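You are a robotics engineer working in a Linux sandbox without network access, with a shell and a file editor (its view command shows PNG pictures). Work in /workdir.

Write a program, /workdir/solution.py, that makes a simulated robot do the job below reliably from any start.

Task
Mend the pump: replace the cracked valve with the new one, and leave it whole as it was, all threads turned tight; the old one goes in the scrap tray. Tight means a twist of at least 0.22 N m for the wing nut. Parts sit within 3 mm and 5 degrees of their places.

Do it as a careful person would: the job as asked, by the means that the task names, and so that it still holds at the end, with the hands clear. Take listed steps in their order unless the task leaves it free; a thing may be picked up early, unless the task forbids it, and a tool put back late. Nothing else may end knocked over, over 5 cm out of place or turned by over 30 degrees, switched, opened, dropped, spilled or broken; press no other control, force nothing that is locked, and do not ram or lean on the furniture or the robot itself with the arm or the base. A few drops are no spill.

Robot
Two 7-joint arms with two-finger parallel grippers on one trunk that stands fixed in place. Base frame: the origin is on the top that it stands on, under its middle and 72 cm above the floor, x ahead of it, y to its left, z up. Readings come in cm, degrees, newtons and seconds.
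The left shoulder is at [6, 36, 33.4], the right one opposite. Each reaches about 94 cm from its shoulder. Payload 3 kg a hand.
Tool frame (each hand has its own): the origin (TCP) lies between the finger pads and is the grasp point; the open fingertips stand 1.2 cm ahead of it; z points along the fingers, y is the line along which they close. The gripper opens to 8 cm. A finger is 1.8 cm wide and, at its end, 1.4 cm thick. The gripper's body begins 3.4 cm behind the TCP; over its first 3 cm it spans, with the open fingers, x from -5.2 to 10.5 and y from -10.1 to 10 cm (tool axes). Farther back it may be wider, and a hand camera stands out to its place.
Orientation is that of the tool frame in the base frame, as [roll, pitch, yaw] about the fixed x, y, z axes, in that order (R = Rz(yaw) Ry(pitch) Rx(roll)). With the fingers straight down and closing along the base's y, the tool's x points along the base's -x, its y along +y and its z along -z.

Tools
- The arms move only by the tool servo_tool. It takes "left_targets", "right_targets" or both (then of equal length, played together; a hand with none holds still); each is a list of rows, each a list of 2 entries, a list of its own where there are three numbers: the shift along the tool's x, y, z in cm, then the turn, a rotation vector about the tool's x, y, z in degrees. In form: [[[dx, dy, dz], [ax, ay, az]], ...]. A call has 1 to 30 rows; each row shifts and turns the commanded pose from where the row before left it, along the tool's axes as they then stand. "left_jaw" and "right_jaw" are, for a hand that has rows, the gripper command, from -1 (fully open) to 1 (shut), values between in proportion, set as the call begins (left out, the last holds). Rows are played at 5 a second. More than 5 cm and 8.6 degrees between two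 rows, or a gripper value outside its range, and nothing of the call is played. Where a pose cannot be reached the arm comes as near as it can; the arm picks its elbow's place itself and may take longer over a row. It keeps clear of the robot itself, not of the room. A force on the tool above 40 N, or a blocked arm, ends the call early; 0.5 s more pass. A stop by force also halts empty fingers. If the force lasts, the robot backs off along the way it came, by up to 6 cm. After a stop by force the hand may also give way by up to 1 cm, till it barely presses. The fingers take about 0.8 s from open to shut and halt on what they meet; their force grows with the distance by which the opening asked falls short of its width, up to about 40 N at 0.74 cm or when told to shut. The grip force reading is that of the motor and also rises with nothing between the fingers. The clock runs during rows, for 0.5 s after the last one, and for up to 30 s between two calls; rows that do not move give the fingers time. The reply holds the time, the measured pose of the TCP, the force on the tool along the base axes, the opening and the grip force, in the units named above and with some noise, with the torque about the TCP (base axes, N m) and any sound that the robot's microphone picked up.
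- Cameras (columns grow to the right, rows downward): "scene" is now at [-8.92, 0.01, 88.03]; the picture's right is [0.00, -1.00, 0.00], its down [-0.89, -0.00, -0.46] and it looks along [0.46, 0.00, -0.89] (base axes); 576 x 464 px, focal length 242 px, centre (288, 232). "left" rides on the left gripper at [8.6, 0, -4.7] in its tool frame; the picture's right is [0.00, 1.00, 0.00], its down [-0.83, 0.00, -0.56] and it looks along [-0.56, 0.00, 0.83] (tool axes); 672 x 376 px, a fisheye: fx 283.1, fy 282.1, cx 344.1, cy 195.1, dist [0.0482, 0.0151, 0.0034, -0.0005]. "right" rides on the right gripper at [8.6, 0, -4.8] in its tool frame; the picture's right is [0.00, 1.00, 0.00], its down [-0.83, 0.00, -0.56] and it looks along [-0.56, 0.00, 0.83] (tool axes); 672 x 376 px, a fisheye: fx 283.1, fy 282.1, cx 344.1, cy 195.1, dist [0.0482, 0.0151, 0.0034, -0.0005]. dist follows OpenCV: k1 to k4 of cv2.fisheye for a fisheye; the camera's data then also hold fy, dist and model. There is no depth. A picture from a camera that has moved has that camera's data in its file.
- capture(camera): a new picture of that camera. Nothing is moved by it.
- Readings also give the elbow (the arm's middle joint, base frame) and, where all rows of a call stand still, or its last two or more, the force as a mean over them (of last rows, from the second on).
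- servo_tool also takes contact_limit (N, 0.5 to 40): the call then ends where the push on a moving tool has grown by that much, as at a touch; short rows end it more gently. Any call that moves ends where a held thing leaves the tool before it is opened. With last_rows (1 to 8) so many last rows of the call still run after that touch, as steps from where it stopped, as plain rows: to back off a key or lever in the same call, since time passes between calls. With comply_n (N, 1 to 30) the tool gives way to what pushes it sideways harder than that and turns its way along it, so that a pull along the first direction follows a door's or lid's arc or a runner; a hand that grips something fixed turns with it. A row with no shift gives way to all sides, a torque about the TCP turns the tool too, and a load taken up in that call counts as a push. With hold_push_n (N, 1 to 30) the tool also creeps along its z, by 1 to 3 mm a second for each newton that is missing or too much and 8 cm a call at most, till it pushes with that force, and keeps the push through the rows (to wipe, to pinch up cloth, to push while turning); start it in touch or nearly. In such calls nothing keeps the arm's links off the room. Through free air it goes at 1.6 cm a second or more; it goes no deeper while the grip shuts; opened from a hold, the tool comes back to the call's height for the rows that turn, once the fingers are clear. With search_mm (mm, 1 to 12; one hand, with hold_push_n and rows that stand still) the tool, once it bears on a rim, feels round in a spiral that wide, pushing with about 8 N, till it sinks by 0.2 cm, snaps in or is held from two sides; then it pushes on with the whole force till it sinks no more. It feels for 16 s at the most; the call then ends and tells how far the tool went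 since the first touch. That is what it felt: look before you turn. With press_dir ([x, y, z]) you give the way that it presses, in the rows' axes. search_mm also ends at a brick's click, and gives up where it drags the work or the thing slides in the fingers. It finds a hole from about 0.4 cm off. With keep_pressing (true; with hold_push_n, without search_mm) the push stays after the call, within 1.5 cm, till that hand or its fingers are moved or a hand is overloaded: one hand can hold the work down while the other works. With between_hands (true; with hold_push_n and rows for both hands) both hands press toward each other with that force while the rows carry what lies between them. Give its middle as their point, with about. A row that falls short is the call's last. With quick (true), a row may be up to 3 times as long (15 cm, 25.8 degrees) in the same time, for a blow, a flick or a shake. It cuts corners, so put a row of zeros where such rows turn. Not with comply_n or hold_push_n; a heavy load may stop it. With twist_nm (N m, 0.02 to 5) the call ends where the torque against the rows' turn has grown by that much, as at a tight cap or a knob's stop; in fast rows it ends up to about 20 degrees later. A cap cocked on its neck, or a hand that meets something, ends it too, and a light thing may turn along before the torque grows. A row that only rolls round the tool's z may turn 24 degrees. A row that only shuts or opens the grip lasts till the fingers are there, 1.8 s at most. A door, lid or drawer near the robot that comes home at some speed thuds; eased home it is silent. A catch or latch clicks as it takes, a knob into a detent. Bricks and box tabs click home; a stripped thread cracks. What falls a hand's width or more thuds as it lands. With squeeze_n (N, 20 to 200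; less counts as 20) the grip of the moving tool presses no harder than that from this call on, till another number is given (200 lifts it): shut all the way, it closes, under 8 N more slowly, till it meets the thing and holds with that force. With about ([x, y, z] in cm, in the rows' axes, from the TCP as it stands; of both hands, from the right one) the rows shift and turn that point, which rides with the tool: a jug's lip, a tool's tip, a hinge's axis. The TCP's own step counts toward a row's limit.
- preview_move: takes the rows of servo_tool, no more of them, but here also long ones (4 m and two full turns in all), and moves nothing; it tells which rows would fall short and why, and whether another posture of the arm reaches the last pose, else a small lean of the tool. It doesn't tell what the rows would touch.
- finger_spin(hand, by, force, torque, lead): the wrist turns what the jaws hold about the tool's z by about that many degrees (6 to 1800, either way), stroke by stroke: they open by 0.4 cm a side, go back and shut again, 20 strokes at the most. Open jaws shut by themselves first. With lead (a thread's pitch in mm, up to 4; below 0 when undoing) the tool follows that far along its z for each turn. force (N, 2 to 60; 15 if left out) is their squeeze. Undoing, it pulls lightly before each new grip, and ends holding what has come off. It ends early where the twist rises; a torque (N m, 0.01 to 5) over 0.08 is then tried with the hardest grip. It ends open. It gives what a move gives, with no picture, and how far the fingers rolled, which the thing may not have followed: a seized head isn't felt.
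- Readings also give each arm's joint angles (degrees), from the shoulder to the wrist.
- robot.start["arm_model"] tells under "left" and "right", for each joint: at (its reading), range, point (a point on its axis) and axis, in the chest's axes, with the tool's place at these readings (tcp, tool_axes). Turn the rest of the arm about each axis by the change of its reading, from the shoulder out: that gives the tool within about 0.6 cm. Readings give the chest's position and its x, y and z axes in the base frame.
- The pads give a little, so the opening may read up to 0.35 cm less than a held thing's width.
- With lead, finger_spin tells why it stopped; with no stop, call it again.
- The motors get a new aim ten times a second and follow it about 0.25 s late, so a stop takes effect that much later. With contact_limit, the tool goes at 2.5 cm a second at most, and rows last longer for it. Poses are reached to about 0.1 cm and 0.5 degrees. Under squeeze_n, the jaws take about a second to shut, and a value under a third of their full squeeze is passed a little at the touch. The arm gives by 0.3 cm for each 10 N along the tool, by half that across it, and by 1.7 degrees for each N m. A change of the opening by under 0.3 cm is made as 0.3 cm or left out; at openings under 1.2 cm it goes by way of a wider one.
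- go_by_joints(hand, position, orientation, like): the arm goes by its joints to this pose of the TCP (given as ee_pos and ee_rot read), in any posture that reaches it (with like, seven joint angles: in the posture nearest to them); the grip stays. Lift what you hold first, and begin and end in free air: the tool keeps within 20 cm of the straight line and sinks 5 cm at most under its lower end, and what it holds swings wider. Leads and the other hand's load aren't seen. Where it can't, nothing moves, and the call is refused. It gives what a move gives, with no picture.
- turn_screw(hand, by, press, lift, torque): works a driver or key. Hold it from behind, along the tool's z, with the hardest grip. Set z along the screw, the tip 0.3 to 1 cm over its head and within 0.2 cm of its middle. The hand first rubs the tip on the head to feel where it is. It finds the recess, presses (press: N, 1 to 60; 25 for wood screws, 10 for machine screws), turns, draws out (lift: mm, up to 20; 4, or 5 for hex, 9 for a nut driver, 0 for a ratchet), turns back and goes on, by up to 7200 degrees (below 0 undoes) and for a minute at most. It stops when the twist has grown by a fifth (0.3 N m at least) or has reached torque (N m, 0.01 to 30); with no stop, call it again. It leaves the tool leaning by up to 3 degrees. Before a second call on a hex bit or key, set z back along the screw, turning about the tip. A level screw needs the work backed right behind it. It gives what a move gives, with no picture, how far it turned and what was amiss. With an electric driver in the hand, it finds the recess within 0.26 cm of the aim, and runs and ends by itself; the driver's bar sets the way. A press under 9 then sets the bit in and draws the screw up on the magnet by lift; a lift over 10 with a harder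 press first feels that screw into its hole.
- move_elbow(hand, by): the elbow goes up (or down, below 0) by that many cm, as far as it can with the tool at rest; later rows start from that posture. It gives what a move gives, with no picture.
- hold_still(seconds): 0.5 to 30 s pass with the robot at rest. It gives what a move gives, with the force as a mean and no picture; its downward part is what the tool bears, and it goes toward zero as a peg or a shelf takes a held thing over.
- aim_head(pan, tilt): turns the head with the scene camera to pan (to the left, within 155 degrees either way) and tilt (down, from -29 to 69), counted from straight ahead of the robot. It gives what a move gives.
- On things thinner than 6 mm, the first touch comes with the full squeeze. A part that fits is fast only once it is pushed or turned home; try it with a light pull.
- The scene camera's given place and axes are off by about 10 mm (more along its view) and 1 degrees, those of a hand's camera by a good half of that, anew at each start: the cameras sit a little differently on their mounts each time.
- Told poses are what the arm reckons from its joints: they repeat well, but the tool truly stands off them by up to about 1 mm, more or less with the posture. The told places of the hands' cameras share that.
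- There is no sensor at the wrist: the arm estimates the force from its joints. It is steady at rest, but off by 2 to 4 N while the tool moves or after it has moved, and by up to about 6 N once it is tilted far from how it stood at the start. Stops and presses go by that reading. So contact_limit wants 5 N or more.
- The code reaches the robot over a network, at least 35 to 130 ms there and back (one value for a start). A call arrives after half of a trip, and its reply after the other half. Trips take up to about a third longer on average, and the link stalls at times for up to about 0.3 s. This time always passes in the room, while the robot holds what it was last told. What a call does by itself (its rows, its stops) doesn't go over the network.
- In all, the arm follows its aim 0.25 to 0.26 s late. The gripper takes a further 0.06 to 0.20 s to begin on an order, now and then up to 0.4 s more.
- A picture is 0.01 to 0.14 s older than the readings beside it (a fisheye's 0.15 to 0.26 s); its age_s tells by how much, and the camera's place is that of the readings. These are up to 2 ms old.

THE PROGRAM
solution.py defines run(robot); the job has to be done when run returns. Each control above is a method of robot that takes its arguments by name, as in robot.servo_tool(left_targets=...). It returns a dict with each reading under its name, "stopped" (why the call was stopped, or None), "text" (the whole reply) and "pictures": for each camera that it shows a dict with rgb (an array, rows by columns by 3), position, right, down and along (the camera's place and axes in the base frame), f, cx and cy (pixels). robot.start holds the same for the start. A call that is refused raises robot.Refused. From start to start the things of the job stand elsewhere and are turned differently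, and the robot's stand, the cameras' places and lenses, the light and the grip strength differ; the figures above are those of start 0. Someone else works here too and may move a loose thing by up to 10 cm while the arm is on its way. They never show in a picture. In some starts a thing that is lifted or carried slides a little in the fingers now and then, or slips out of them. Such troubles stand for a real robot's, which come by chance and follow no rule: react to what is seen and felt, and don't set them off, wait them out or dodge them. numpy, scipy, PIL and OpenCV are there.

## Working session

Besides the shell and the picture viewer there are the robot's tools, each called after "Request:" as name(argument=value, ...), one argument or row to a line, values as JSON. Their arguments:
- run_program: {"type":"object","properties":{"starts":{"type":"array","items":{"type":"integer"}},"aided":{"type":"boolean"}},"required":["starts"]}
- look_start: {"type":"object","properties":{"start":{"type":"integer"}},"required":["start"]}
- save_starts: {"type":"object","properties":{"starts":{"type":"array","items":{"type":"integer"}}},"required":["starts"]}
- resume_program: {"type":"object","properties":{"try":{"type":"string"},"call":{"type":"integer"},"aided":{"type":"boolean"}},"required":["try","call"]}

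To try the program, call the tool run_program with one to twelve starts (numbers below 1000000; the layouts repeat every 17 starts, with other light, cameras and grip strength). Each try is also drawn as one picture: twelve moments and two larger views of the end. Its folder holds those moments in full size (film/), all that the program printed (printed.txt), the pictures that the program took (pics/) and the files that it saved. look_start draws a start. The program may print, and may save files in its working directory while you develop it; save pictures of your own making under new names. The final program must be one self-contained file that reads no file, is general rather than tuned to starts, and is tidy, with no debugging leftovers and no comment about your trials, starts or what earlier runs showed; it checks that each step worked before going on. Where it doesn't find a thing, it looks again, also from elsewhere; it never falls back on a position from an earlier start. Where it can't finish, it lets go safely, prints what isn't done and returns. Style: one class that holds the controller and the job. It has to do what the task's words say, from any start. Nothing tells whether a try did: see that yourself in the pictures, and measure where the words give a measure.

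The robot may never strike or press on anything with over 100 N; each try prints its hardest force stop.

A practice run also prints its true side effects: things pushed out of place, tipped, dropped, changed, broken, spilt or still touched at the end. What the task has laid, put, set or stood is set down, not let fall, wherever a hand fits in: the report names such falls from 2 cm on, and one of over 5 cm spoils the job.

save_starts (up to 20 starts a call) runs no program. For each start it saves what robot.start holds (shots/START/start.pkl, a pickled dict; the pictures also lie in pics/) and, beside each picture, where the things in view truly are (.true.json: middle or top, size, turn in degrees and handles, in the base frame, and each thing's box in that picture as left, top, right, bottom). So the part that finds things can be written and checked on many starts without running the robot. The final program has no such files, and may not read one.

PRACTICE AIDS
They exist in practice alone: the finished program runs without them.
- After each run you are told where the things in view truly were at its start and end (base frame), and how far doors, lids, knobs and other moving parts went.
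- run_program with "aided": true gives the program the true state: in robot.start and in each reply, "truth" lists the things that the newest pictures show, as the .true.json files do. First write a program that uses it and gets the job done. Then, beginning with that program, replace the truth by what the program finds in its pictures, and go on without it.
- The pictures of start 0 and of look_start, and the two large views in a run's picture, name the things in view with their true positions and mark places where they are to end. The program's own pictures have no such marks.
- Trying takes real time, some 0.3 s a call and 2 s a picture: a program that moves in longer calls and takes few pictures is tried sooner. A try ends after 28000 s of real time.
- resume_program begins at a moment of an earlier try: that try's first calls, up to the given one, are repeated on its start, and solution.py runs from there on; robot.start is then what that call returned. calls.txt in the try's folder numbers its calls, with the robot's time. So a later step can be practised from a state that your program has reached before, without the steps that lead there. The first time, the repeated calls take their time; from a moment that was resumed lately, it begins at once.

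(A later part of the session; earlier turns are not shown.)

```bash
cd /workdir; ls; wc -l src/*; cat src/build.sh; cat src/a_shapes.py
```

```text
__pycache__
dev
pics
runs
shots
solution.py
src
start0
  156 src/a_shapes.py
  202 src/b_vision.py
    7 src/build.sh
  109 src/c_arm.py
  703 src/d_job.py
   87 src/z_dev.py
 1264 total
#!/bin/sh
# build.sh [dev [experiment.py]]
cd /workdir
cat src/a_shapes.py src/b_vision.py src/c_arm.py src/d_job.py > solution.py
[ "$1" = dev ] && cat src/z_dev.py >> solution.py
[ -n "$2" ] && cat "$2" >> solution.py
python -m py_compile solution.py && echo built $1 $(wc -l < solution.py) lines
"""Mends the rain barrel pump with the right arm.

The pump is taken apart (plunger, wing nuts, barrel), the cracked valve goes into the scrap tray,
the new one into the seat, and the pump is put together again in the leaflet's order.

Things are found by their colour and then located by fitting the edges of simple solid models to the
pictures. Moves are checked against a model of both arms and of what stands on the table before they
are played. Lengths are in cm, angles in degrees, and poses are 4x4 matrices in the base frame.
"""
from collections import namedtuple
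from functools import partial

import cv2
import numpy as np
from scipy.optimize import least_squares
from scipy.spatial import ConvexHull, cKDTree
from scipy.spatial.transform import Rotation

# ------------------------------------------------------------------------------------------ poses


def pose(x=0.0, y=0.0, z=0.0, rx=0.0, ry=0.0, rz=0.0):
    """A pose from a shift and a rotation vector."""
    out = np.eye(4)
    out[:3, :3] = Rotation.from_rotvec([rx, ry, rz], degrees=True).as_matrix()
    out[:3, 3] = x, y, z
    return out


def twist(frame):
    """The shift and the rotation vector of a pose, as six numbers."""
    return np.r_[frame[:3, 3], Rotation.from_matrix(frame[:3, :3]).as_rotvec(degrees=True)]


def inv(frame):
    return np.linalg.inv(frame)


def apply(frame, points):
    """Points given in a frame (or in each of several frames), in the frame's parent."""
    turned = np.asarray(points, float) @ np.swapaxes(frame[..., :3, :3], -1, -2)
    return turned + (frame[:3, 3] if frame.ndim == 2 else frame[..., None, :3, 3])


def unit(vectors):
    return vectors / (np.linalg.norm(vectors, axis=-1, keepdims=True) + 1e-12)


def bearing(vector):
    return np.degrees(np.arctan2(vector[1], vector[0]))


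def wrap(angle, period=360.0):
    return (angle + period / 2) % period - period / 2


def tilt_of(frame):
    return np.degrees(np.arccos(np.clip(frame[2, 2], -1, 1)))


def hand_at(point, yaw, pitch=0.0, roll=0.0):
    """Fingers down at a point, the camera looking toward yaw; pitch leans about the closing axis."""
    return pose(*point[:3], rz=yaw) @ pose(ry=180) @ pose(rx=roll, ry=pitch)


def up(frame, height):
    return pose(z=height) @ frame


def nudged(frame, change):
    """The frame shifted, and turned about its own origin, along the base axes."""
    return pose(*(frame[:3, 3] + change[:3]), *change[3:]) @ pose(*-frame[:3, 3]) @ frame


def apart(first, second):
    """The distance and the angle between two poses."""
    change = twist(inv(first) @ second)
    return np.linalg.norm(change[:3]), np.linalg.norm(change[3:])


def lattice(spans, step):
    """Points a step apart that reach so far to both sides along x, y and z."""
    axes = [step * np.arange(-round(span / step), round(span / step) + 1) for span in spans]
    return np.stack(np.meshgrid(*axes, indexing='ij'), -1).reshape(-1, 3)


# ----------------------------------------------------------------------------------------- models
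# The pump's frame lies on the table under the barrel: x runs through the tie rods, y along the spout.
# A loose part has its origin in the middle of its underside.

ROD_X, ROD_TOP = 6.4, 20.33

Piece = namedtuple('Piece', 'corners edges sides planes colour')


def piece(corners, colour=''):
    """A convex piece: its edges, the two faces at each edge, and all its faces."""
    hull = ConvexHull(corners)
    faces = hull.equations
    found = np.array([(triangle[k - 1], triangle[k - 2], i, other)
                      for i, triangle in enumerate(hull.simplices)
                      for k, other in enumerate(hull.neighbors[i])
                      if other > i and faces[i, :3] @ faces[other, :3] < 0.9999])
    return Piece(corners[hull.vertices], corners[found[:, :2]], faces[found[:, 2:]],
                 np.unique(faces.round(5), axis=0), colour)


def drum(radius, bottom, top, x=0.0, y=0.0, sides=32):
    angles = np.arange(sides) * 2 * np.pi / sides
    radius *= 1 + np.pi ** 2 / (3 * sides ** 2)
    return np.array([(x + radius * np.cos(a), y + radius * np.sin(a), z) for z in (bottom, top) for a in angles])


def block(xs, ys, zs):
    return np.array([(x, y, z) for x in xs for y in ys for z in zs], float)


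def hole(radius, z, x=0.0):
    """The rim of a hole, drawn on the face at height z."""
    return piece(drum(radius, z - 0.03, z + 0.002, x))


def placed(model, frame):
    return [piece(apply(frame, part.corners), part.colour) for part in model]


WING = ((0.75, 0.3), (1.47, 0.8), (1.89, 1.98), (1.63, 2.35), (1.13, 2.35), (0.75, 1.1))
KNOB = np.r_[drum(1.3, 0.34, 1.82), drum(1.09, 1.82, 2.04)]
MODELS = {
    'foot': [piece(block((-9.46, 9.46), (-5.46, 5.46), (0, 1.74)), 'wood'),
             piece(drum(4.58, 1.74, 2.3), 'green'),
             piece(np.vstack([block((-x, x), (-y, y), (4.27, 4.96))
                              for x, y in ((1.2, 3.03), (7.36, 1.29), (7.74, 0.8))]), 'green'),
             piece(drum(3.45, 4.96, 5.84), 'green'), hole(2.61, 5.84),
             *(piece(drum(0.4, 5.4, ROD_TOP, x, sides=16)) for x in (-ROD_X, ROD_X))],
    'barrel': [piece(drum(2.5, 0, 11.0), 'brass'),
               piece(drum(3.08, 11.0, 14.5), 'green'), hole(2.48, 14.5),
               piece(block((-7.85, 7.85), (-1.36, 1.36), (12.58, 13.5)), 'green'),
               *(hole(0.51, 13.5, x) for x in (-ROD_X, ROD_X)),
               piece(drum(0.81, 2.5, 7.4, y=12.2, sides=16)[:, [0, 2, 1]], 'green'),
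               piece(drum(0.78, 9.4, 11.4, y=8.4, sides=16), 'green')],
    'plunger': [piece(drum(2.12, 0, 1.5), 'orange'), piece(drum(0.3, 1.5, 14.5, sides=12)),
                piece(drum(3.0, 10.0, 10.37), 'green'),
                piece(np.r_[drum(0.9, -3.3, 3.3, x=15.15, sides=20),
                            drum(0.6, -3.6, 3.6, x=15.15, sides=20)][:, ::-1], 'wood')],
    'nut': [piece(drum(0.845, 0, 1.1, sides=24), 'brass'), hole(0.42, 1.1),
            *(piece(np.array([(side * x, y, z) for x, z in WING for y in (-0.19, 0.19)]), 'brass')
              for side in (-1, 1))],
    'old valve': [piece(drum(2.5, 0, 0.34), 'rubber'), piece(KNOB, 'rust')],
    'new valve': [piece(drum(2.5, 0, 0.34), 'orange'), piece(KNOB), hole(1.09, 2.04)],
    'tray': [piece(np.vstack([drum(0.9, 0, 2.15, x, y, 16) for x in (-5.05, 5.05) for y in (-4.0, 4.0)]), 'steel')],
    'leaflet': [piece(np.r_[block((-21, 21), (9.4, 9.6), (0,)), block((-21, 21), (-5.6, -5.4), (26.5,))], 'paper'),
                piece(block((-21, 21), (-9.6, 9.4), (0, 0.1)))],
    'finger': [piece(block((-0.95, 0.95), (0, 1.5), (-0.7, 1.25))),
               piece(np.r_[block((-1, 1), (0.8, 1.8), (-0.6,)), block((-1.1, 1.1), (1.4, 3.0), (-3.4,))])],
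}
```

```bash
cd /workdir; cat src/b_vision.py
```

```text
# ----------------------------------------------------------------------------------------- vision

View = namedtuple('View', 'lens camera image colours robot hidden')
Outline = namedtuple('Outline', 'points outward colours')

# log(R/G), log(G/B) and log(G), each less that of the table top: means and spreads
COLOURS = {
    'table': ((-0.02, -0.05, -0.25), (0.07, 0.13, 0.5)),
    'green': ((-0.45, 0.1, -1.2), (0.2, 0.25, 0.6)),
    'shaded green': ((-0.12, 0.42, -1.5), (0.1, 0.15, 0.4)),
    'wood': ((0.19, 0.22, -0.6), (0.07, 0.12, 0.5)),
    'brass': ((0.2, 0.8, -0.8), (0.13, 0.3, 0.7)),
    'orange': ((0.38, 0.35, -0.7), (0.11, 0.2, 0.5)),
    'rust': ((0.5, 0.1, -1.4), (0.15, 0.17, 0.5)),
    'rubber': ((0.05, -0.1, -1.8), (0.15, 0.2, 0.45)),
}


def tints(image):
    logs = np.log(image + 6)
    return np.stack([logs[..., 0] - logs[..., 1], logs[..., 1] - logs[..., 2], logs[..., 1]], -1)


def colour_chances(image, table, rim):
    """For each colour, a picture of how likely each pixel is to have it.
    Steel and paper only show by being darker, and bluer, than what is around them."""
    seen = tints(cv2.GaussianBlur(image, (0, 0), 0.6)) - table
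    fits = np.array([np.exp(-0.5 * (((seen - mean) / spread) ** 2).sum(-1)) for mean, spread in COLOURS.values()])
    rims = cv2.morphologyEx(seen[..., 2], cv2.MORPH_BLACKHAT, np.ones((rim, rim), np.uint8))
    grey = -6 * seen[..., :2].sum(-1)
    chances = dict(zip(COLOURS, fits / (fits.sum(0) + 0.02)))
    return dict(chances, green=chances['green'] + chances['shaded green'], paper=grey.clip(-0.5, 1.5),
                steel=(2.5 * rims).clip(max=0.6) + 0.6 * grey.clip(-0.5, 2.5))


def project(lens, points):
    """Pixels of points in the camera's frame, and whether they are in the picture."""
    across = np.hypot(points[..., 0], points[..., 1]) + 1e-9
    angle = np.arctan2(across, points[..., 2])
    if 'dist' in lens:
        scale = angle * np.polyval([*lens['dist'][::-1], 1], angle.clip(max=1.5) ** 2) / across
    else:
        scale = np.tan(angle.clip(max=1.4)) / across
    pixels = points[..., :2] * scale[..., None] * (lens['f'], lens.get('fy', lens['f'])) + (lens['cx'], lens['cy'])
    size = np.array(lens['rgb'].shape[1::-1])
    return pixels, (angle < 1.03) & ((pixels > 3) & (pixels < size - 4)).all(-1)


def shadow_mask(lens, camera, clouds):
    """The pixels behind convex things, each given by its corners."""
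    mask = np.zeros(lens['rgb'].shape[:2], np.uint8)
    for cloud in clouds:
        points = apply(inv(camera), cloud)
        if (points[:, 2] > 0).mean() > 0.5:
            cv2.fillConvexPoly(mask, cv2.convexHull(project(lens, points)[0].round().astype(np.int32)), 1)
    return cv2.dilate(mask, np.ones((3, 3), np.uint8)) > 0


def in_sight(view, points):
    """Row and column of points in the base frame, and whether nothing known hides them."""
    pixels, seen = project(view.lens, apply(inv(view.camera), points))
    cells = tuple(np.moveaxis((pixels * seen[..., None]).round().astype(int), -1, 0)[::-1])
    return cells, seen & ~view.hidden[cells]


def depths(model, eye, points):
    """Where the rays from the eye enter each piece: 1 is at the point, infinity a miss."""
    out = []
    for part in model:
        normals, offsets = part.planes[:, :3], part.planes[:, 3] + 0.02
        rate = (points - eye) @ normals.T
        cross = -(normals @ eye + offsets) / (rate + 1e-12)
        enter, leave = np.where(rate < 0, cross, 0).max(1), np.where(rate < 0, np.inf, cross).min(1)
        out.append(np.where(enter < leave, enter, np.inf))
    return np.array(out)


def outline(model, frame, view, spacing):
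    """Points on the model's visible edges, so many pixels apart, each with a one pixel step off its piece."""
    eye = (inv(frame) @ view.camera)[:, 3]
    edges, owners = [], []
    for index, part in enumerate(model):
        facing = part.sides @ eye > 0
        crease = (part.sides[:, 0, :3] * part.sides[:, 1, :3]).sum(1) < 0.7
        edges.append(part.edges[(facing.sum(1) == 1) | (facing.all(1) & crease)])
        owners += [index] * len(edges[-1])
    edges, eye = np.concatenate(edges), eye[:3]
    rays = unit(edges - eye)
    run = np.r_[0, np.cumsum(np.linalg.norm(rays[:, 1] - rays[:, 0], axis=1)) * view.lens['f'] / spacing]
    at = np.interp(np.arange(0.5, run[-1]), run, np.arange(len(run)))
    first, last = np.moveaxis(edges[at.astype(int)], 1, 0)
    owners = np.array(owners)[at.astype(int)]
    points = first + (last - first) * (at % 1)[:, None]
    outward = unit(np.cross(points - eye, last - first))
    middles = np.array([part.corners.mean(0) for part in model])[owners]
    outward *= (np.sign(((points - middles) * outward).sum(1)) * np.linalg.norm(points - eye, axis=1))[:, None]
    seen = depths(model, eye, points).min(0) > 1
    colours = np.array([part.colour for part in model])[owners]
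    return Outline(points[seen], outward[seen] / view.lens['f'], colours[seen])


def colour_probes(model, frame, view, gap):
    """Pairs of points, gap pixels within and without the model's coloured patches, and each patch's colour."""
    line = outline(model, frame, view, 1.5 * gap)
    pairs = line.points + np.array([-gap, gap])[:, None, None] * line.outward
    eye = (inv(frame) @ view.camera)[:3, 3]
    names = np.array([part.colour for part in model] + [''])
    within, without = (names[np.r_[depths(model, eye, side), np.full((1, len(side)), 9)].argmin(0)] for side in pairs)
    useful = (within == line.colours) & (without != line.colours) & (line.colours != '')
    return apply(frame, pairs[:, useful]), line.colours[useful]


def search(model, guesses, shifts, step, view):
    """Tries each guessed pose at all shifts; gives each at the shift where its coloured patches fit best,
    with a score up to 1, the best first."""
    distance = np.linalg.norm(guesses[0][:3, 3] - view.camera[:3, 3])
    gap = max(1.3, step * view.lens['f'] / distance)
    names = sorted({part.colour for part in model} - {''})
    chances = np.array([cv2.GaussianBlur(view.colours[name], (0, 0), gap / 2.5) for name in names])

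    def scores(pairs, colours, moves):
        cells, seen = in_sight(view, pairs + moves[:, None, None])
        found, seen = chances[(np.searchsorted(names, colours), *cells)], seen.all(1)
        return ((found[:, 0] - found[:, 1]).clip(-1, 1) * seen).sum(1) / np.maximum(seen.sum(1), 0.6 * len(colours) + 2)

    best = []
    for guess in guesses:
        pairs, colours = colour_probes(model, guess, view, gap)
        few = slice(0, None, len(colours) // 24 + 1)
        rough = [scores(pairs[:, few], colours[few], some) for some in np.array_split(shifts, len(shifts) // 2000 + 1)]
        likely = shifts[np.argsort(-np.concatenate(rough))[:100]]
        score = scores(pairs, colours, likely)
        best.append((pose(*likely[score.argmax()]) @ guess, score.max()))
    return sorted(best, key=lambda found: -found[1])


def nearest_edges(image, pixels, normals, reach):
    """How far along its normal each pixel is from an edge in the picture, and that edge's contrast."""
    steps = np.arange(-reach - 1.5, reach + 1.6, 0.5)
    profile = 0
    for aside in (-1.2, 0, 1.2):
        start = pixels + aside * normals[:, ::-1] * (1, -1)
        grid = (start[:, None] + steps[:, None] * normals[:, None]).astype(np.float32)
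        profile = profile + cv2.remap(image, grid, None, cv2.INTER_CUBIC, borderMode=cv2.BORDER_REPLICATE) / 3
    slope = np.linalg.norm(profile[:, 4:] - profile[:, :-4], axis=2)
    contrast = (slope / (np.linalg.norm(profile[:, 4:] + profile[:, :-4], axis=2) / 2 + 30))[:, 1:-1]
    before, here, after, steps = slope[:, :-2], slope[:, 1:-1], slope[:, 2:], steps[3:-3]
    contrast = contrast * ((here >= before) & (here > after))
    best = np.arange(len(here)), (contrast.clip(max=0.3) * np.exp(-0.5 * (steps / (0.6 * reach)) ** 2)).argmax(1)
    bend = np.minimum(before[best] - 2 * here[best] + after[best], -1e-6)
    return steps[best[1]] + 0.25 * ((before[best] - after[best]) / bend).clip(-1, 1), contrast[best]


def fit(model, frame, views, slack, camera_slack=(1e-6,) * 6, reaches=(5, 4, 3, 3, 2, 2)):
    """Fits the model's edges to the pictures. The slacks say how far the pose, and the camera on its mount,
    may be off. Gives the pose, the camera's change and the share of edges that were found."""
    prior = np.diag(1 / np.r_[slack, camera_slack] ** 2)
    change = np.zeros(12)
    for reach in reaches:
        normal, pull, found = prior.copy(), -prior @ change, [False]
        now = nudged(frame, change[:6])
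        for view in views:
            line = outline(model, now, view, 3.0)
            seen = in_sight(view, apply(now, line.points))[1]
            if not seen.any():
                continue
            to_camera = inv(view.camera @ pose(*change[6:]))
            points, outward = apply(now, line.points[seen]), line.outward[seen] @ now[:3, :3].T
            local = apply(to_camera, points)
            pixels = project(view.lens, local)[0]
            along = unit(np.cross(local, outward @ to_camera[:3, :3].T))
            normals = unit(project(view.lens, local + 0.01 * along)[0] - pixels)[:, ::-1] * (1, -1)
            offsets, contrast = nearest_edges(view.image, pixels, normals, reach)
            rate = np.stack([((project(view.lens, local + 1e-4 * axis)[0] - pixels) * normals).sum(1) / 1e-4
                             for axis in np.eye(3)], 1)
            in_base = rate @ to_camera[:3, :3]
            slopes = np.c_[in_base, np.radians(np.cross(points - now[:3, 3], in_base)),
                           -rate, -np.radians(np.cross(local, rate))]
            scale = max(0.6, reach / 3)
            weights = ((contrast - 0.03) / 0.15).clip(0, 1) / (1 + (offsets / scale) ** 2) ** 2 / (3 * scale ** 2)
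            normal += slopes.T @ (slopes * weights[:, None])
            pull += slopes.T @ (weights * offsets)
            found += list((np.abs(offsets) < 1.2) & (contrast > 0.05))
        change += np.linalg.solve(normal, pull)
    return nudged(frame, change[:6]), change[6:], np.mean(found)


def locate(model, guesses, spans, step, turn, view, slack, rivals=1):
    """Searches round the guesses; for so many of the best, narrows the shift and the turn (a rotation vector)
    down and fits the edges. Gives the winner's pose, the score of its colours and the share of its edges."""
    def narrowed(frame):
        for part in (1 / 2, 1 / 4, 1 / 8):
            turned = [nudged(frame, np.r_[0, 0, 0, turn] * part * count)
                      for count in ((-2, -1, 0, 1, 2) if np.any(turn) else (0,))]
            frame, score = search(model, turned, lattice(np.minimum(spans, 2 * step * part), step * part),
                                  step * part, view)[0]
        frame, _, share = fit(model, frame, [view], slack)
        return frame, score, share

    best = search(model, guesses, lattice(spans, step), step, view)[:rivals]
    return max((narrowed(frame) for frame, _ in best), key=lambda found: found[1] + 2 * found[2])
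```

```bash
cd /workdir; cat src/c_arm.py
```

```text
# -------------------------------------------------------------------------------------------- arm

SHOULDER = np.array([6.0, -36.0, 0.0])
LINKS = ((0, 33.4, 0), (0, 0, -90), (0, 31.6, 90), (8.25, 0, 90), (-8.25, 38.4, -90), (0, 0, 90), (8.8, 0, 90))
JOINT_SIGN, JOINT_ZERO = np.array([1, 1, 1, -1, 1, -1, 1]), np.array([0, 0, 0, 0, 0, 180, 45])
FLANGE = pose(z=20.7, rz=135)
MIRROR = np.diag([1.0, -1.0, 1.0, 1.0])
# The arm's hull as rows of balls: link (8 is the hand), first centre, last centre, radius, number
HULL = (
    (0, (0, 0, 3), (0, 0, 12), 6.6, 3), (0, (-9, -3, 3), (-9, 3, 3), 6.4, 2), (0, (-5, -3, 3), (-5, 3, 3), 6.4, 2),
    (1, (0, 0, -19), (0, 0, -13), 5.6, 2), (1, (0, -1.8, -9.7), (0, -7.4, 0), 5.6, 4),
    (1, (0, -3, 0), (0, -1, -5), 5.6, 2), (2, (0, 0, 7.4), (0, -13, 0), 5.6, 5), (2, (0, 0, 3), (0, -5, 1), 5.6, 2),
    (2, (0, -16, 0), (0, -19, 0), 5.6, 2), (3, (0, 0, -10), (8.25, 5.6, 0), 5.6, 5),
    (3, (8.25, 2, 0), (4, 1, -5), 5.6, 2), (4, (0, 0, 5.6), (-8.25, 10, 0), 5.6, 5), (4, (0, 0, 2), (-4, 5, 1), 5.6, 2),
    (5, (0, 0, -26), (0, 0, -22), 5.6, 2), (5, (0, 3, -18), (0, 3, -18), 5.4, 1),
    (5, (0, 6.5, -14), (0, 9, -5), 3.8, 4), (5, (0, 5.5, 0), (0, 8, 0), 5.2, 2), (6, (0, 0, 0), (8.8, 0, 0), 5.1, 4),
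    (6, (8.8, 3.9, 0), (8.8, 3.9, 0), 4.8, 1), (7, (0, 0, 4), (0, 0, 7.5), 4.6, 2),
    (7, (3.3, 3.3, 8.3), (5.5, 5.5, 8.5), 2.5, 2), (8, (0, -7.7, -5.9), (0, 7.7, -5.9), 2.7, 9),
    (8, (0, -7.5, -8.2), (0, 7.5, -8.2), 3.1, 7), (8, (-3.9, 0, -5.2), (-3.9, 0, -7), 2.4, 2),
    (8, (9.2, 0, -5.8), (9.2, 0, -5.8), 2.3, 1), (8, (3.5, 0, -8.7), (7, 0, -6.9), 1.0, 4))
BALL_LINK = np.concatenate([[link] * count for link, *_, count in HULL])
BALL_CENTRE = np.concatenate([np.linspace(first, last, count) for _, first, last, _, count in HULL])
BALL_RADIUS = np.concatenate([[radius] * count for *_, radius, count in HULL])
BALL_CORNERS = unit(np.array([v for v in block(*[(-1, 0, 1)] * 3) if v.any()]))
MAST = [drum(5, 0, 6.5), drum(4, 6, 9), block((-9.5, 7.6), (-2.6, 2.6), (8.3, 11.3)),
        apply(pose(-1, 0, 11, ry=-11.5), drum(1.8, 0, 66, sides=12))]


def link_frames(joints):
    """The frames of the right arm's foot, seven links and tool, for any array of joint readings."""
    angles = np.radians(np.asarray(joints, float) * JOINT_SIGN + JOINT_ZERO)
    frames = [np.broadcast_to(pose(*SHOULDER), (*angles.shape[:-1], 4, 4))]
    for (across, along, bend), angle in zip(LINKS, np.moveaxis(angles, -1, 0)):
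        turn = np.zeros_like(frames[0]) + np.eye(4)
        turn[..., 0, 0] = turn[..., 1, 1] = np.cos(angle)
        turn[..., 0, 1], turn[..., 1, 0], turn[..., 2, 3] = -np.sin(angle), np.sin(angle), along
        frames.append(frames[-1] @ pose(x=across, rx=bend) @ turn)
    return np.stack([*frames, frames[-1] @ FLANGE], -3)


def ball_centres(frames):
    return apply(frames[..., BALL_LINK, :, :], BALL_CENTRE[:, None])[..., 0, :]


def follow(joints, targets, limits, rounds):
    """The joints with which each arm reaches its target by the least motion, and whether it does."""
    for _ in range(rounds):
        frames = link_frames(joints)
        tool, axes = frames[:, 8], frames[:, 1:8, :3, 2] * JOINT_SIGN[:, None]
        slopes = np.concatenate([np.cross(axes, tool[:, None, :3, 3] - frames[:, 1:8, :3, 3]) / 20, axes], 2)
        turn = Rotation.from_matrix(targets[:, :3, :3] @ np.swapaxes(tool[:, :3, :3], 1, 2))
        error = np.c_[(targets - tool)[:, :3, 3] / 20, turn.as_rotvec()]
        step = (slopes @ np.linalg.solve(np.swapaxes(slopes, 1, 2) @ slopes + 1e-3 * np.eye(6), error[..., None]))[..., 0]
        step *= 0.4 / np.abs(step).max(1, keepdims=True).clip(0.4)
        joints = (joints + np.degrees(step)).clip(limits[:, 0] + 3, limits[:, 1] - 3)
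    return joints, np.linalg.norm(error, axis=1) < 0.01


def heading(frame):
    """The yaw that hand_at would have been given for this pose of the hand."""
    return bearing(frame[:3, 1]) - 90


def rough_posture(frame):
    """Joints near those that reach this pose with the elbow up."""
    toward = bearing(apply(frame, (0, 0, -20)) - SHOULDER)
    return [toward, 15, 0, 135, 0, 30, (toward - heading(frame) + 225) % 360 - 225]


def straight(start, end, step=4.0, turn=8.0):
    """The poses of a straight move, one for each row."""
    spin = twist(inv(start) @ end)[3:]
    count = max(np.linalg.norm((end - start)[:3, 3]) / step, np.linalg.norm(spin) / turn, 1)
    return [pose(*part * (end - start)[:3, 3]) @ start @ pose(0, 0, 0, *part * spin)
            for part in np.linspace(0, 1, int(np.ceil(count)) + 1)[1:]]


def swing_over(start, end, turn, height, bulge):
    """The poses of a move round the shoulder: up to a height, across and out by a bulge, and down.
    The hand's yaw changes by turn on the way across."""
    def numbers(frame, yaw):
        x, y, z = frame[:3, 3] - SHOULDER
        return np.r_[np.hypot(x, y), np.arctan2(y, x), z, yaw, twist(inv(hand_at((0, 0, 0), yaw)) @ frame)[3:]]

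    first, last = numbers(start, heading(start)), numbers(end, heading(start) + turn)
    first[2], last[2] = max(first[2], height), max(last[2], height)
    length = np.linalg.norm((last - first)[:3] * (1, max(first[0], last[0]) + bulge, 1)) + 2 * bulge
    path = [start]
    for part in np.linspace(0, 1, int(max(length / 4, (abs(turn) + np.linalg.norm((last - first)[4:])) / 8)) + 2):
        radius, angle, z, yaw, *lean = first + part * (last - first)
        radius += bulge * np.sin(np.pi * part)
        point = SHOULDER + (radius * np.cos(angle), radius * np.sin(angle), z)
        path += straight(path[-1], hand_at(point, yaw) @ pose(0, 0, 0, *lean), 4.9, 8.5)
    return path[1:] + straight(path[-1], end)


def skin(corners, spacing):
    """Points all over the surface of a convex thing."""
    points = []
    for triangle in corners[ConvexHull(corners).simplices]:
        count = int(np.linalg.norm(triangle - triangle[[1, 2, 0]], axis=1).max() / spacing) + 1
        shares = np.array([(i, j, count - i - j) for i in range(count + 1) for j in range(count + 1 - i)])
        points.append(shares @ triangle / count)
    points = np.concatenate(points)
    return points[np.unique((points / (0.6 * spacing)).round(), axis=0, return_index=True)[1]]


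MAST_SURFACE = cKDTree(np.concatenate([skin(corners, 1.0) for corners in MAST]))
```

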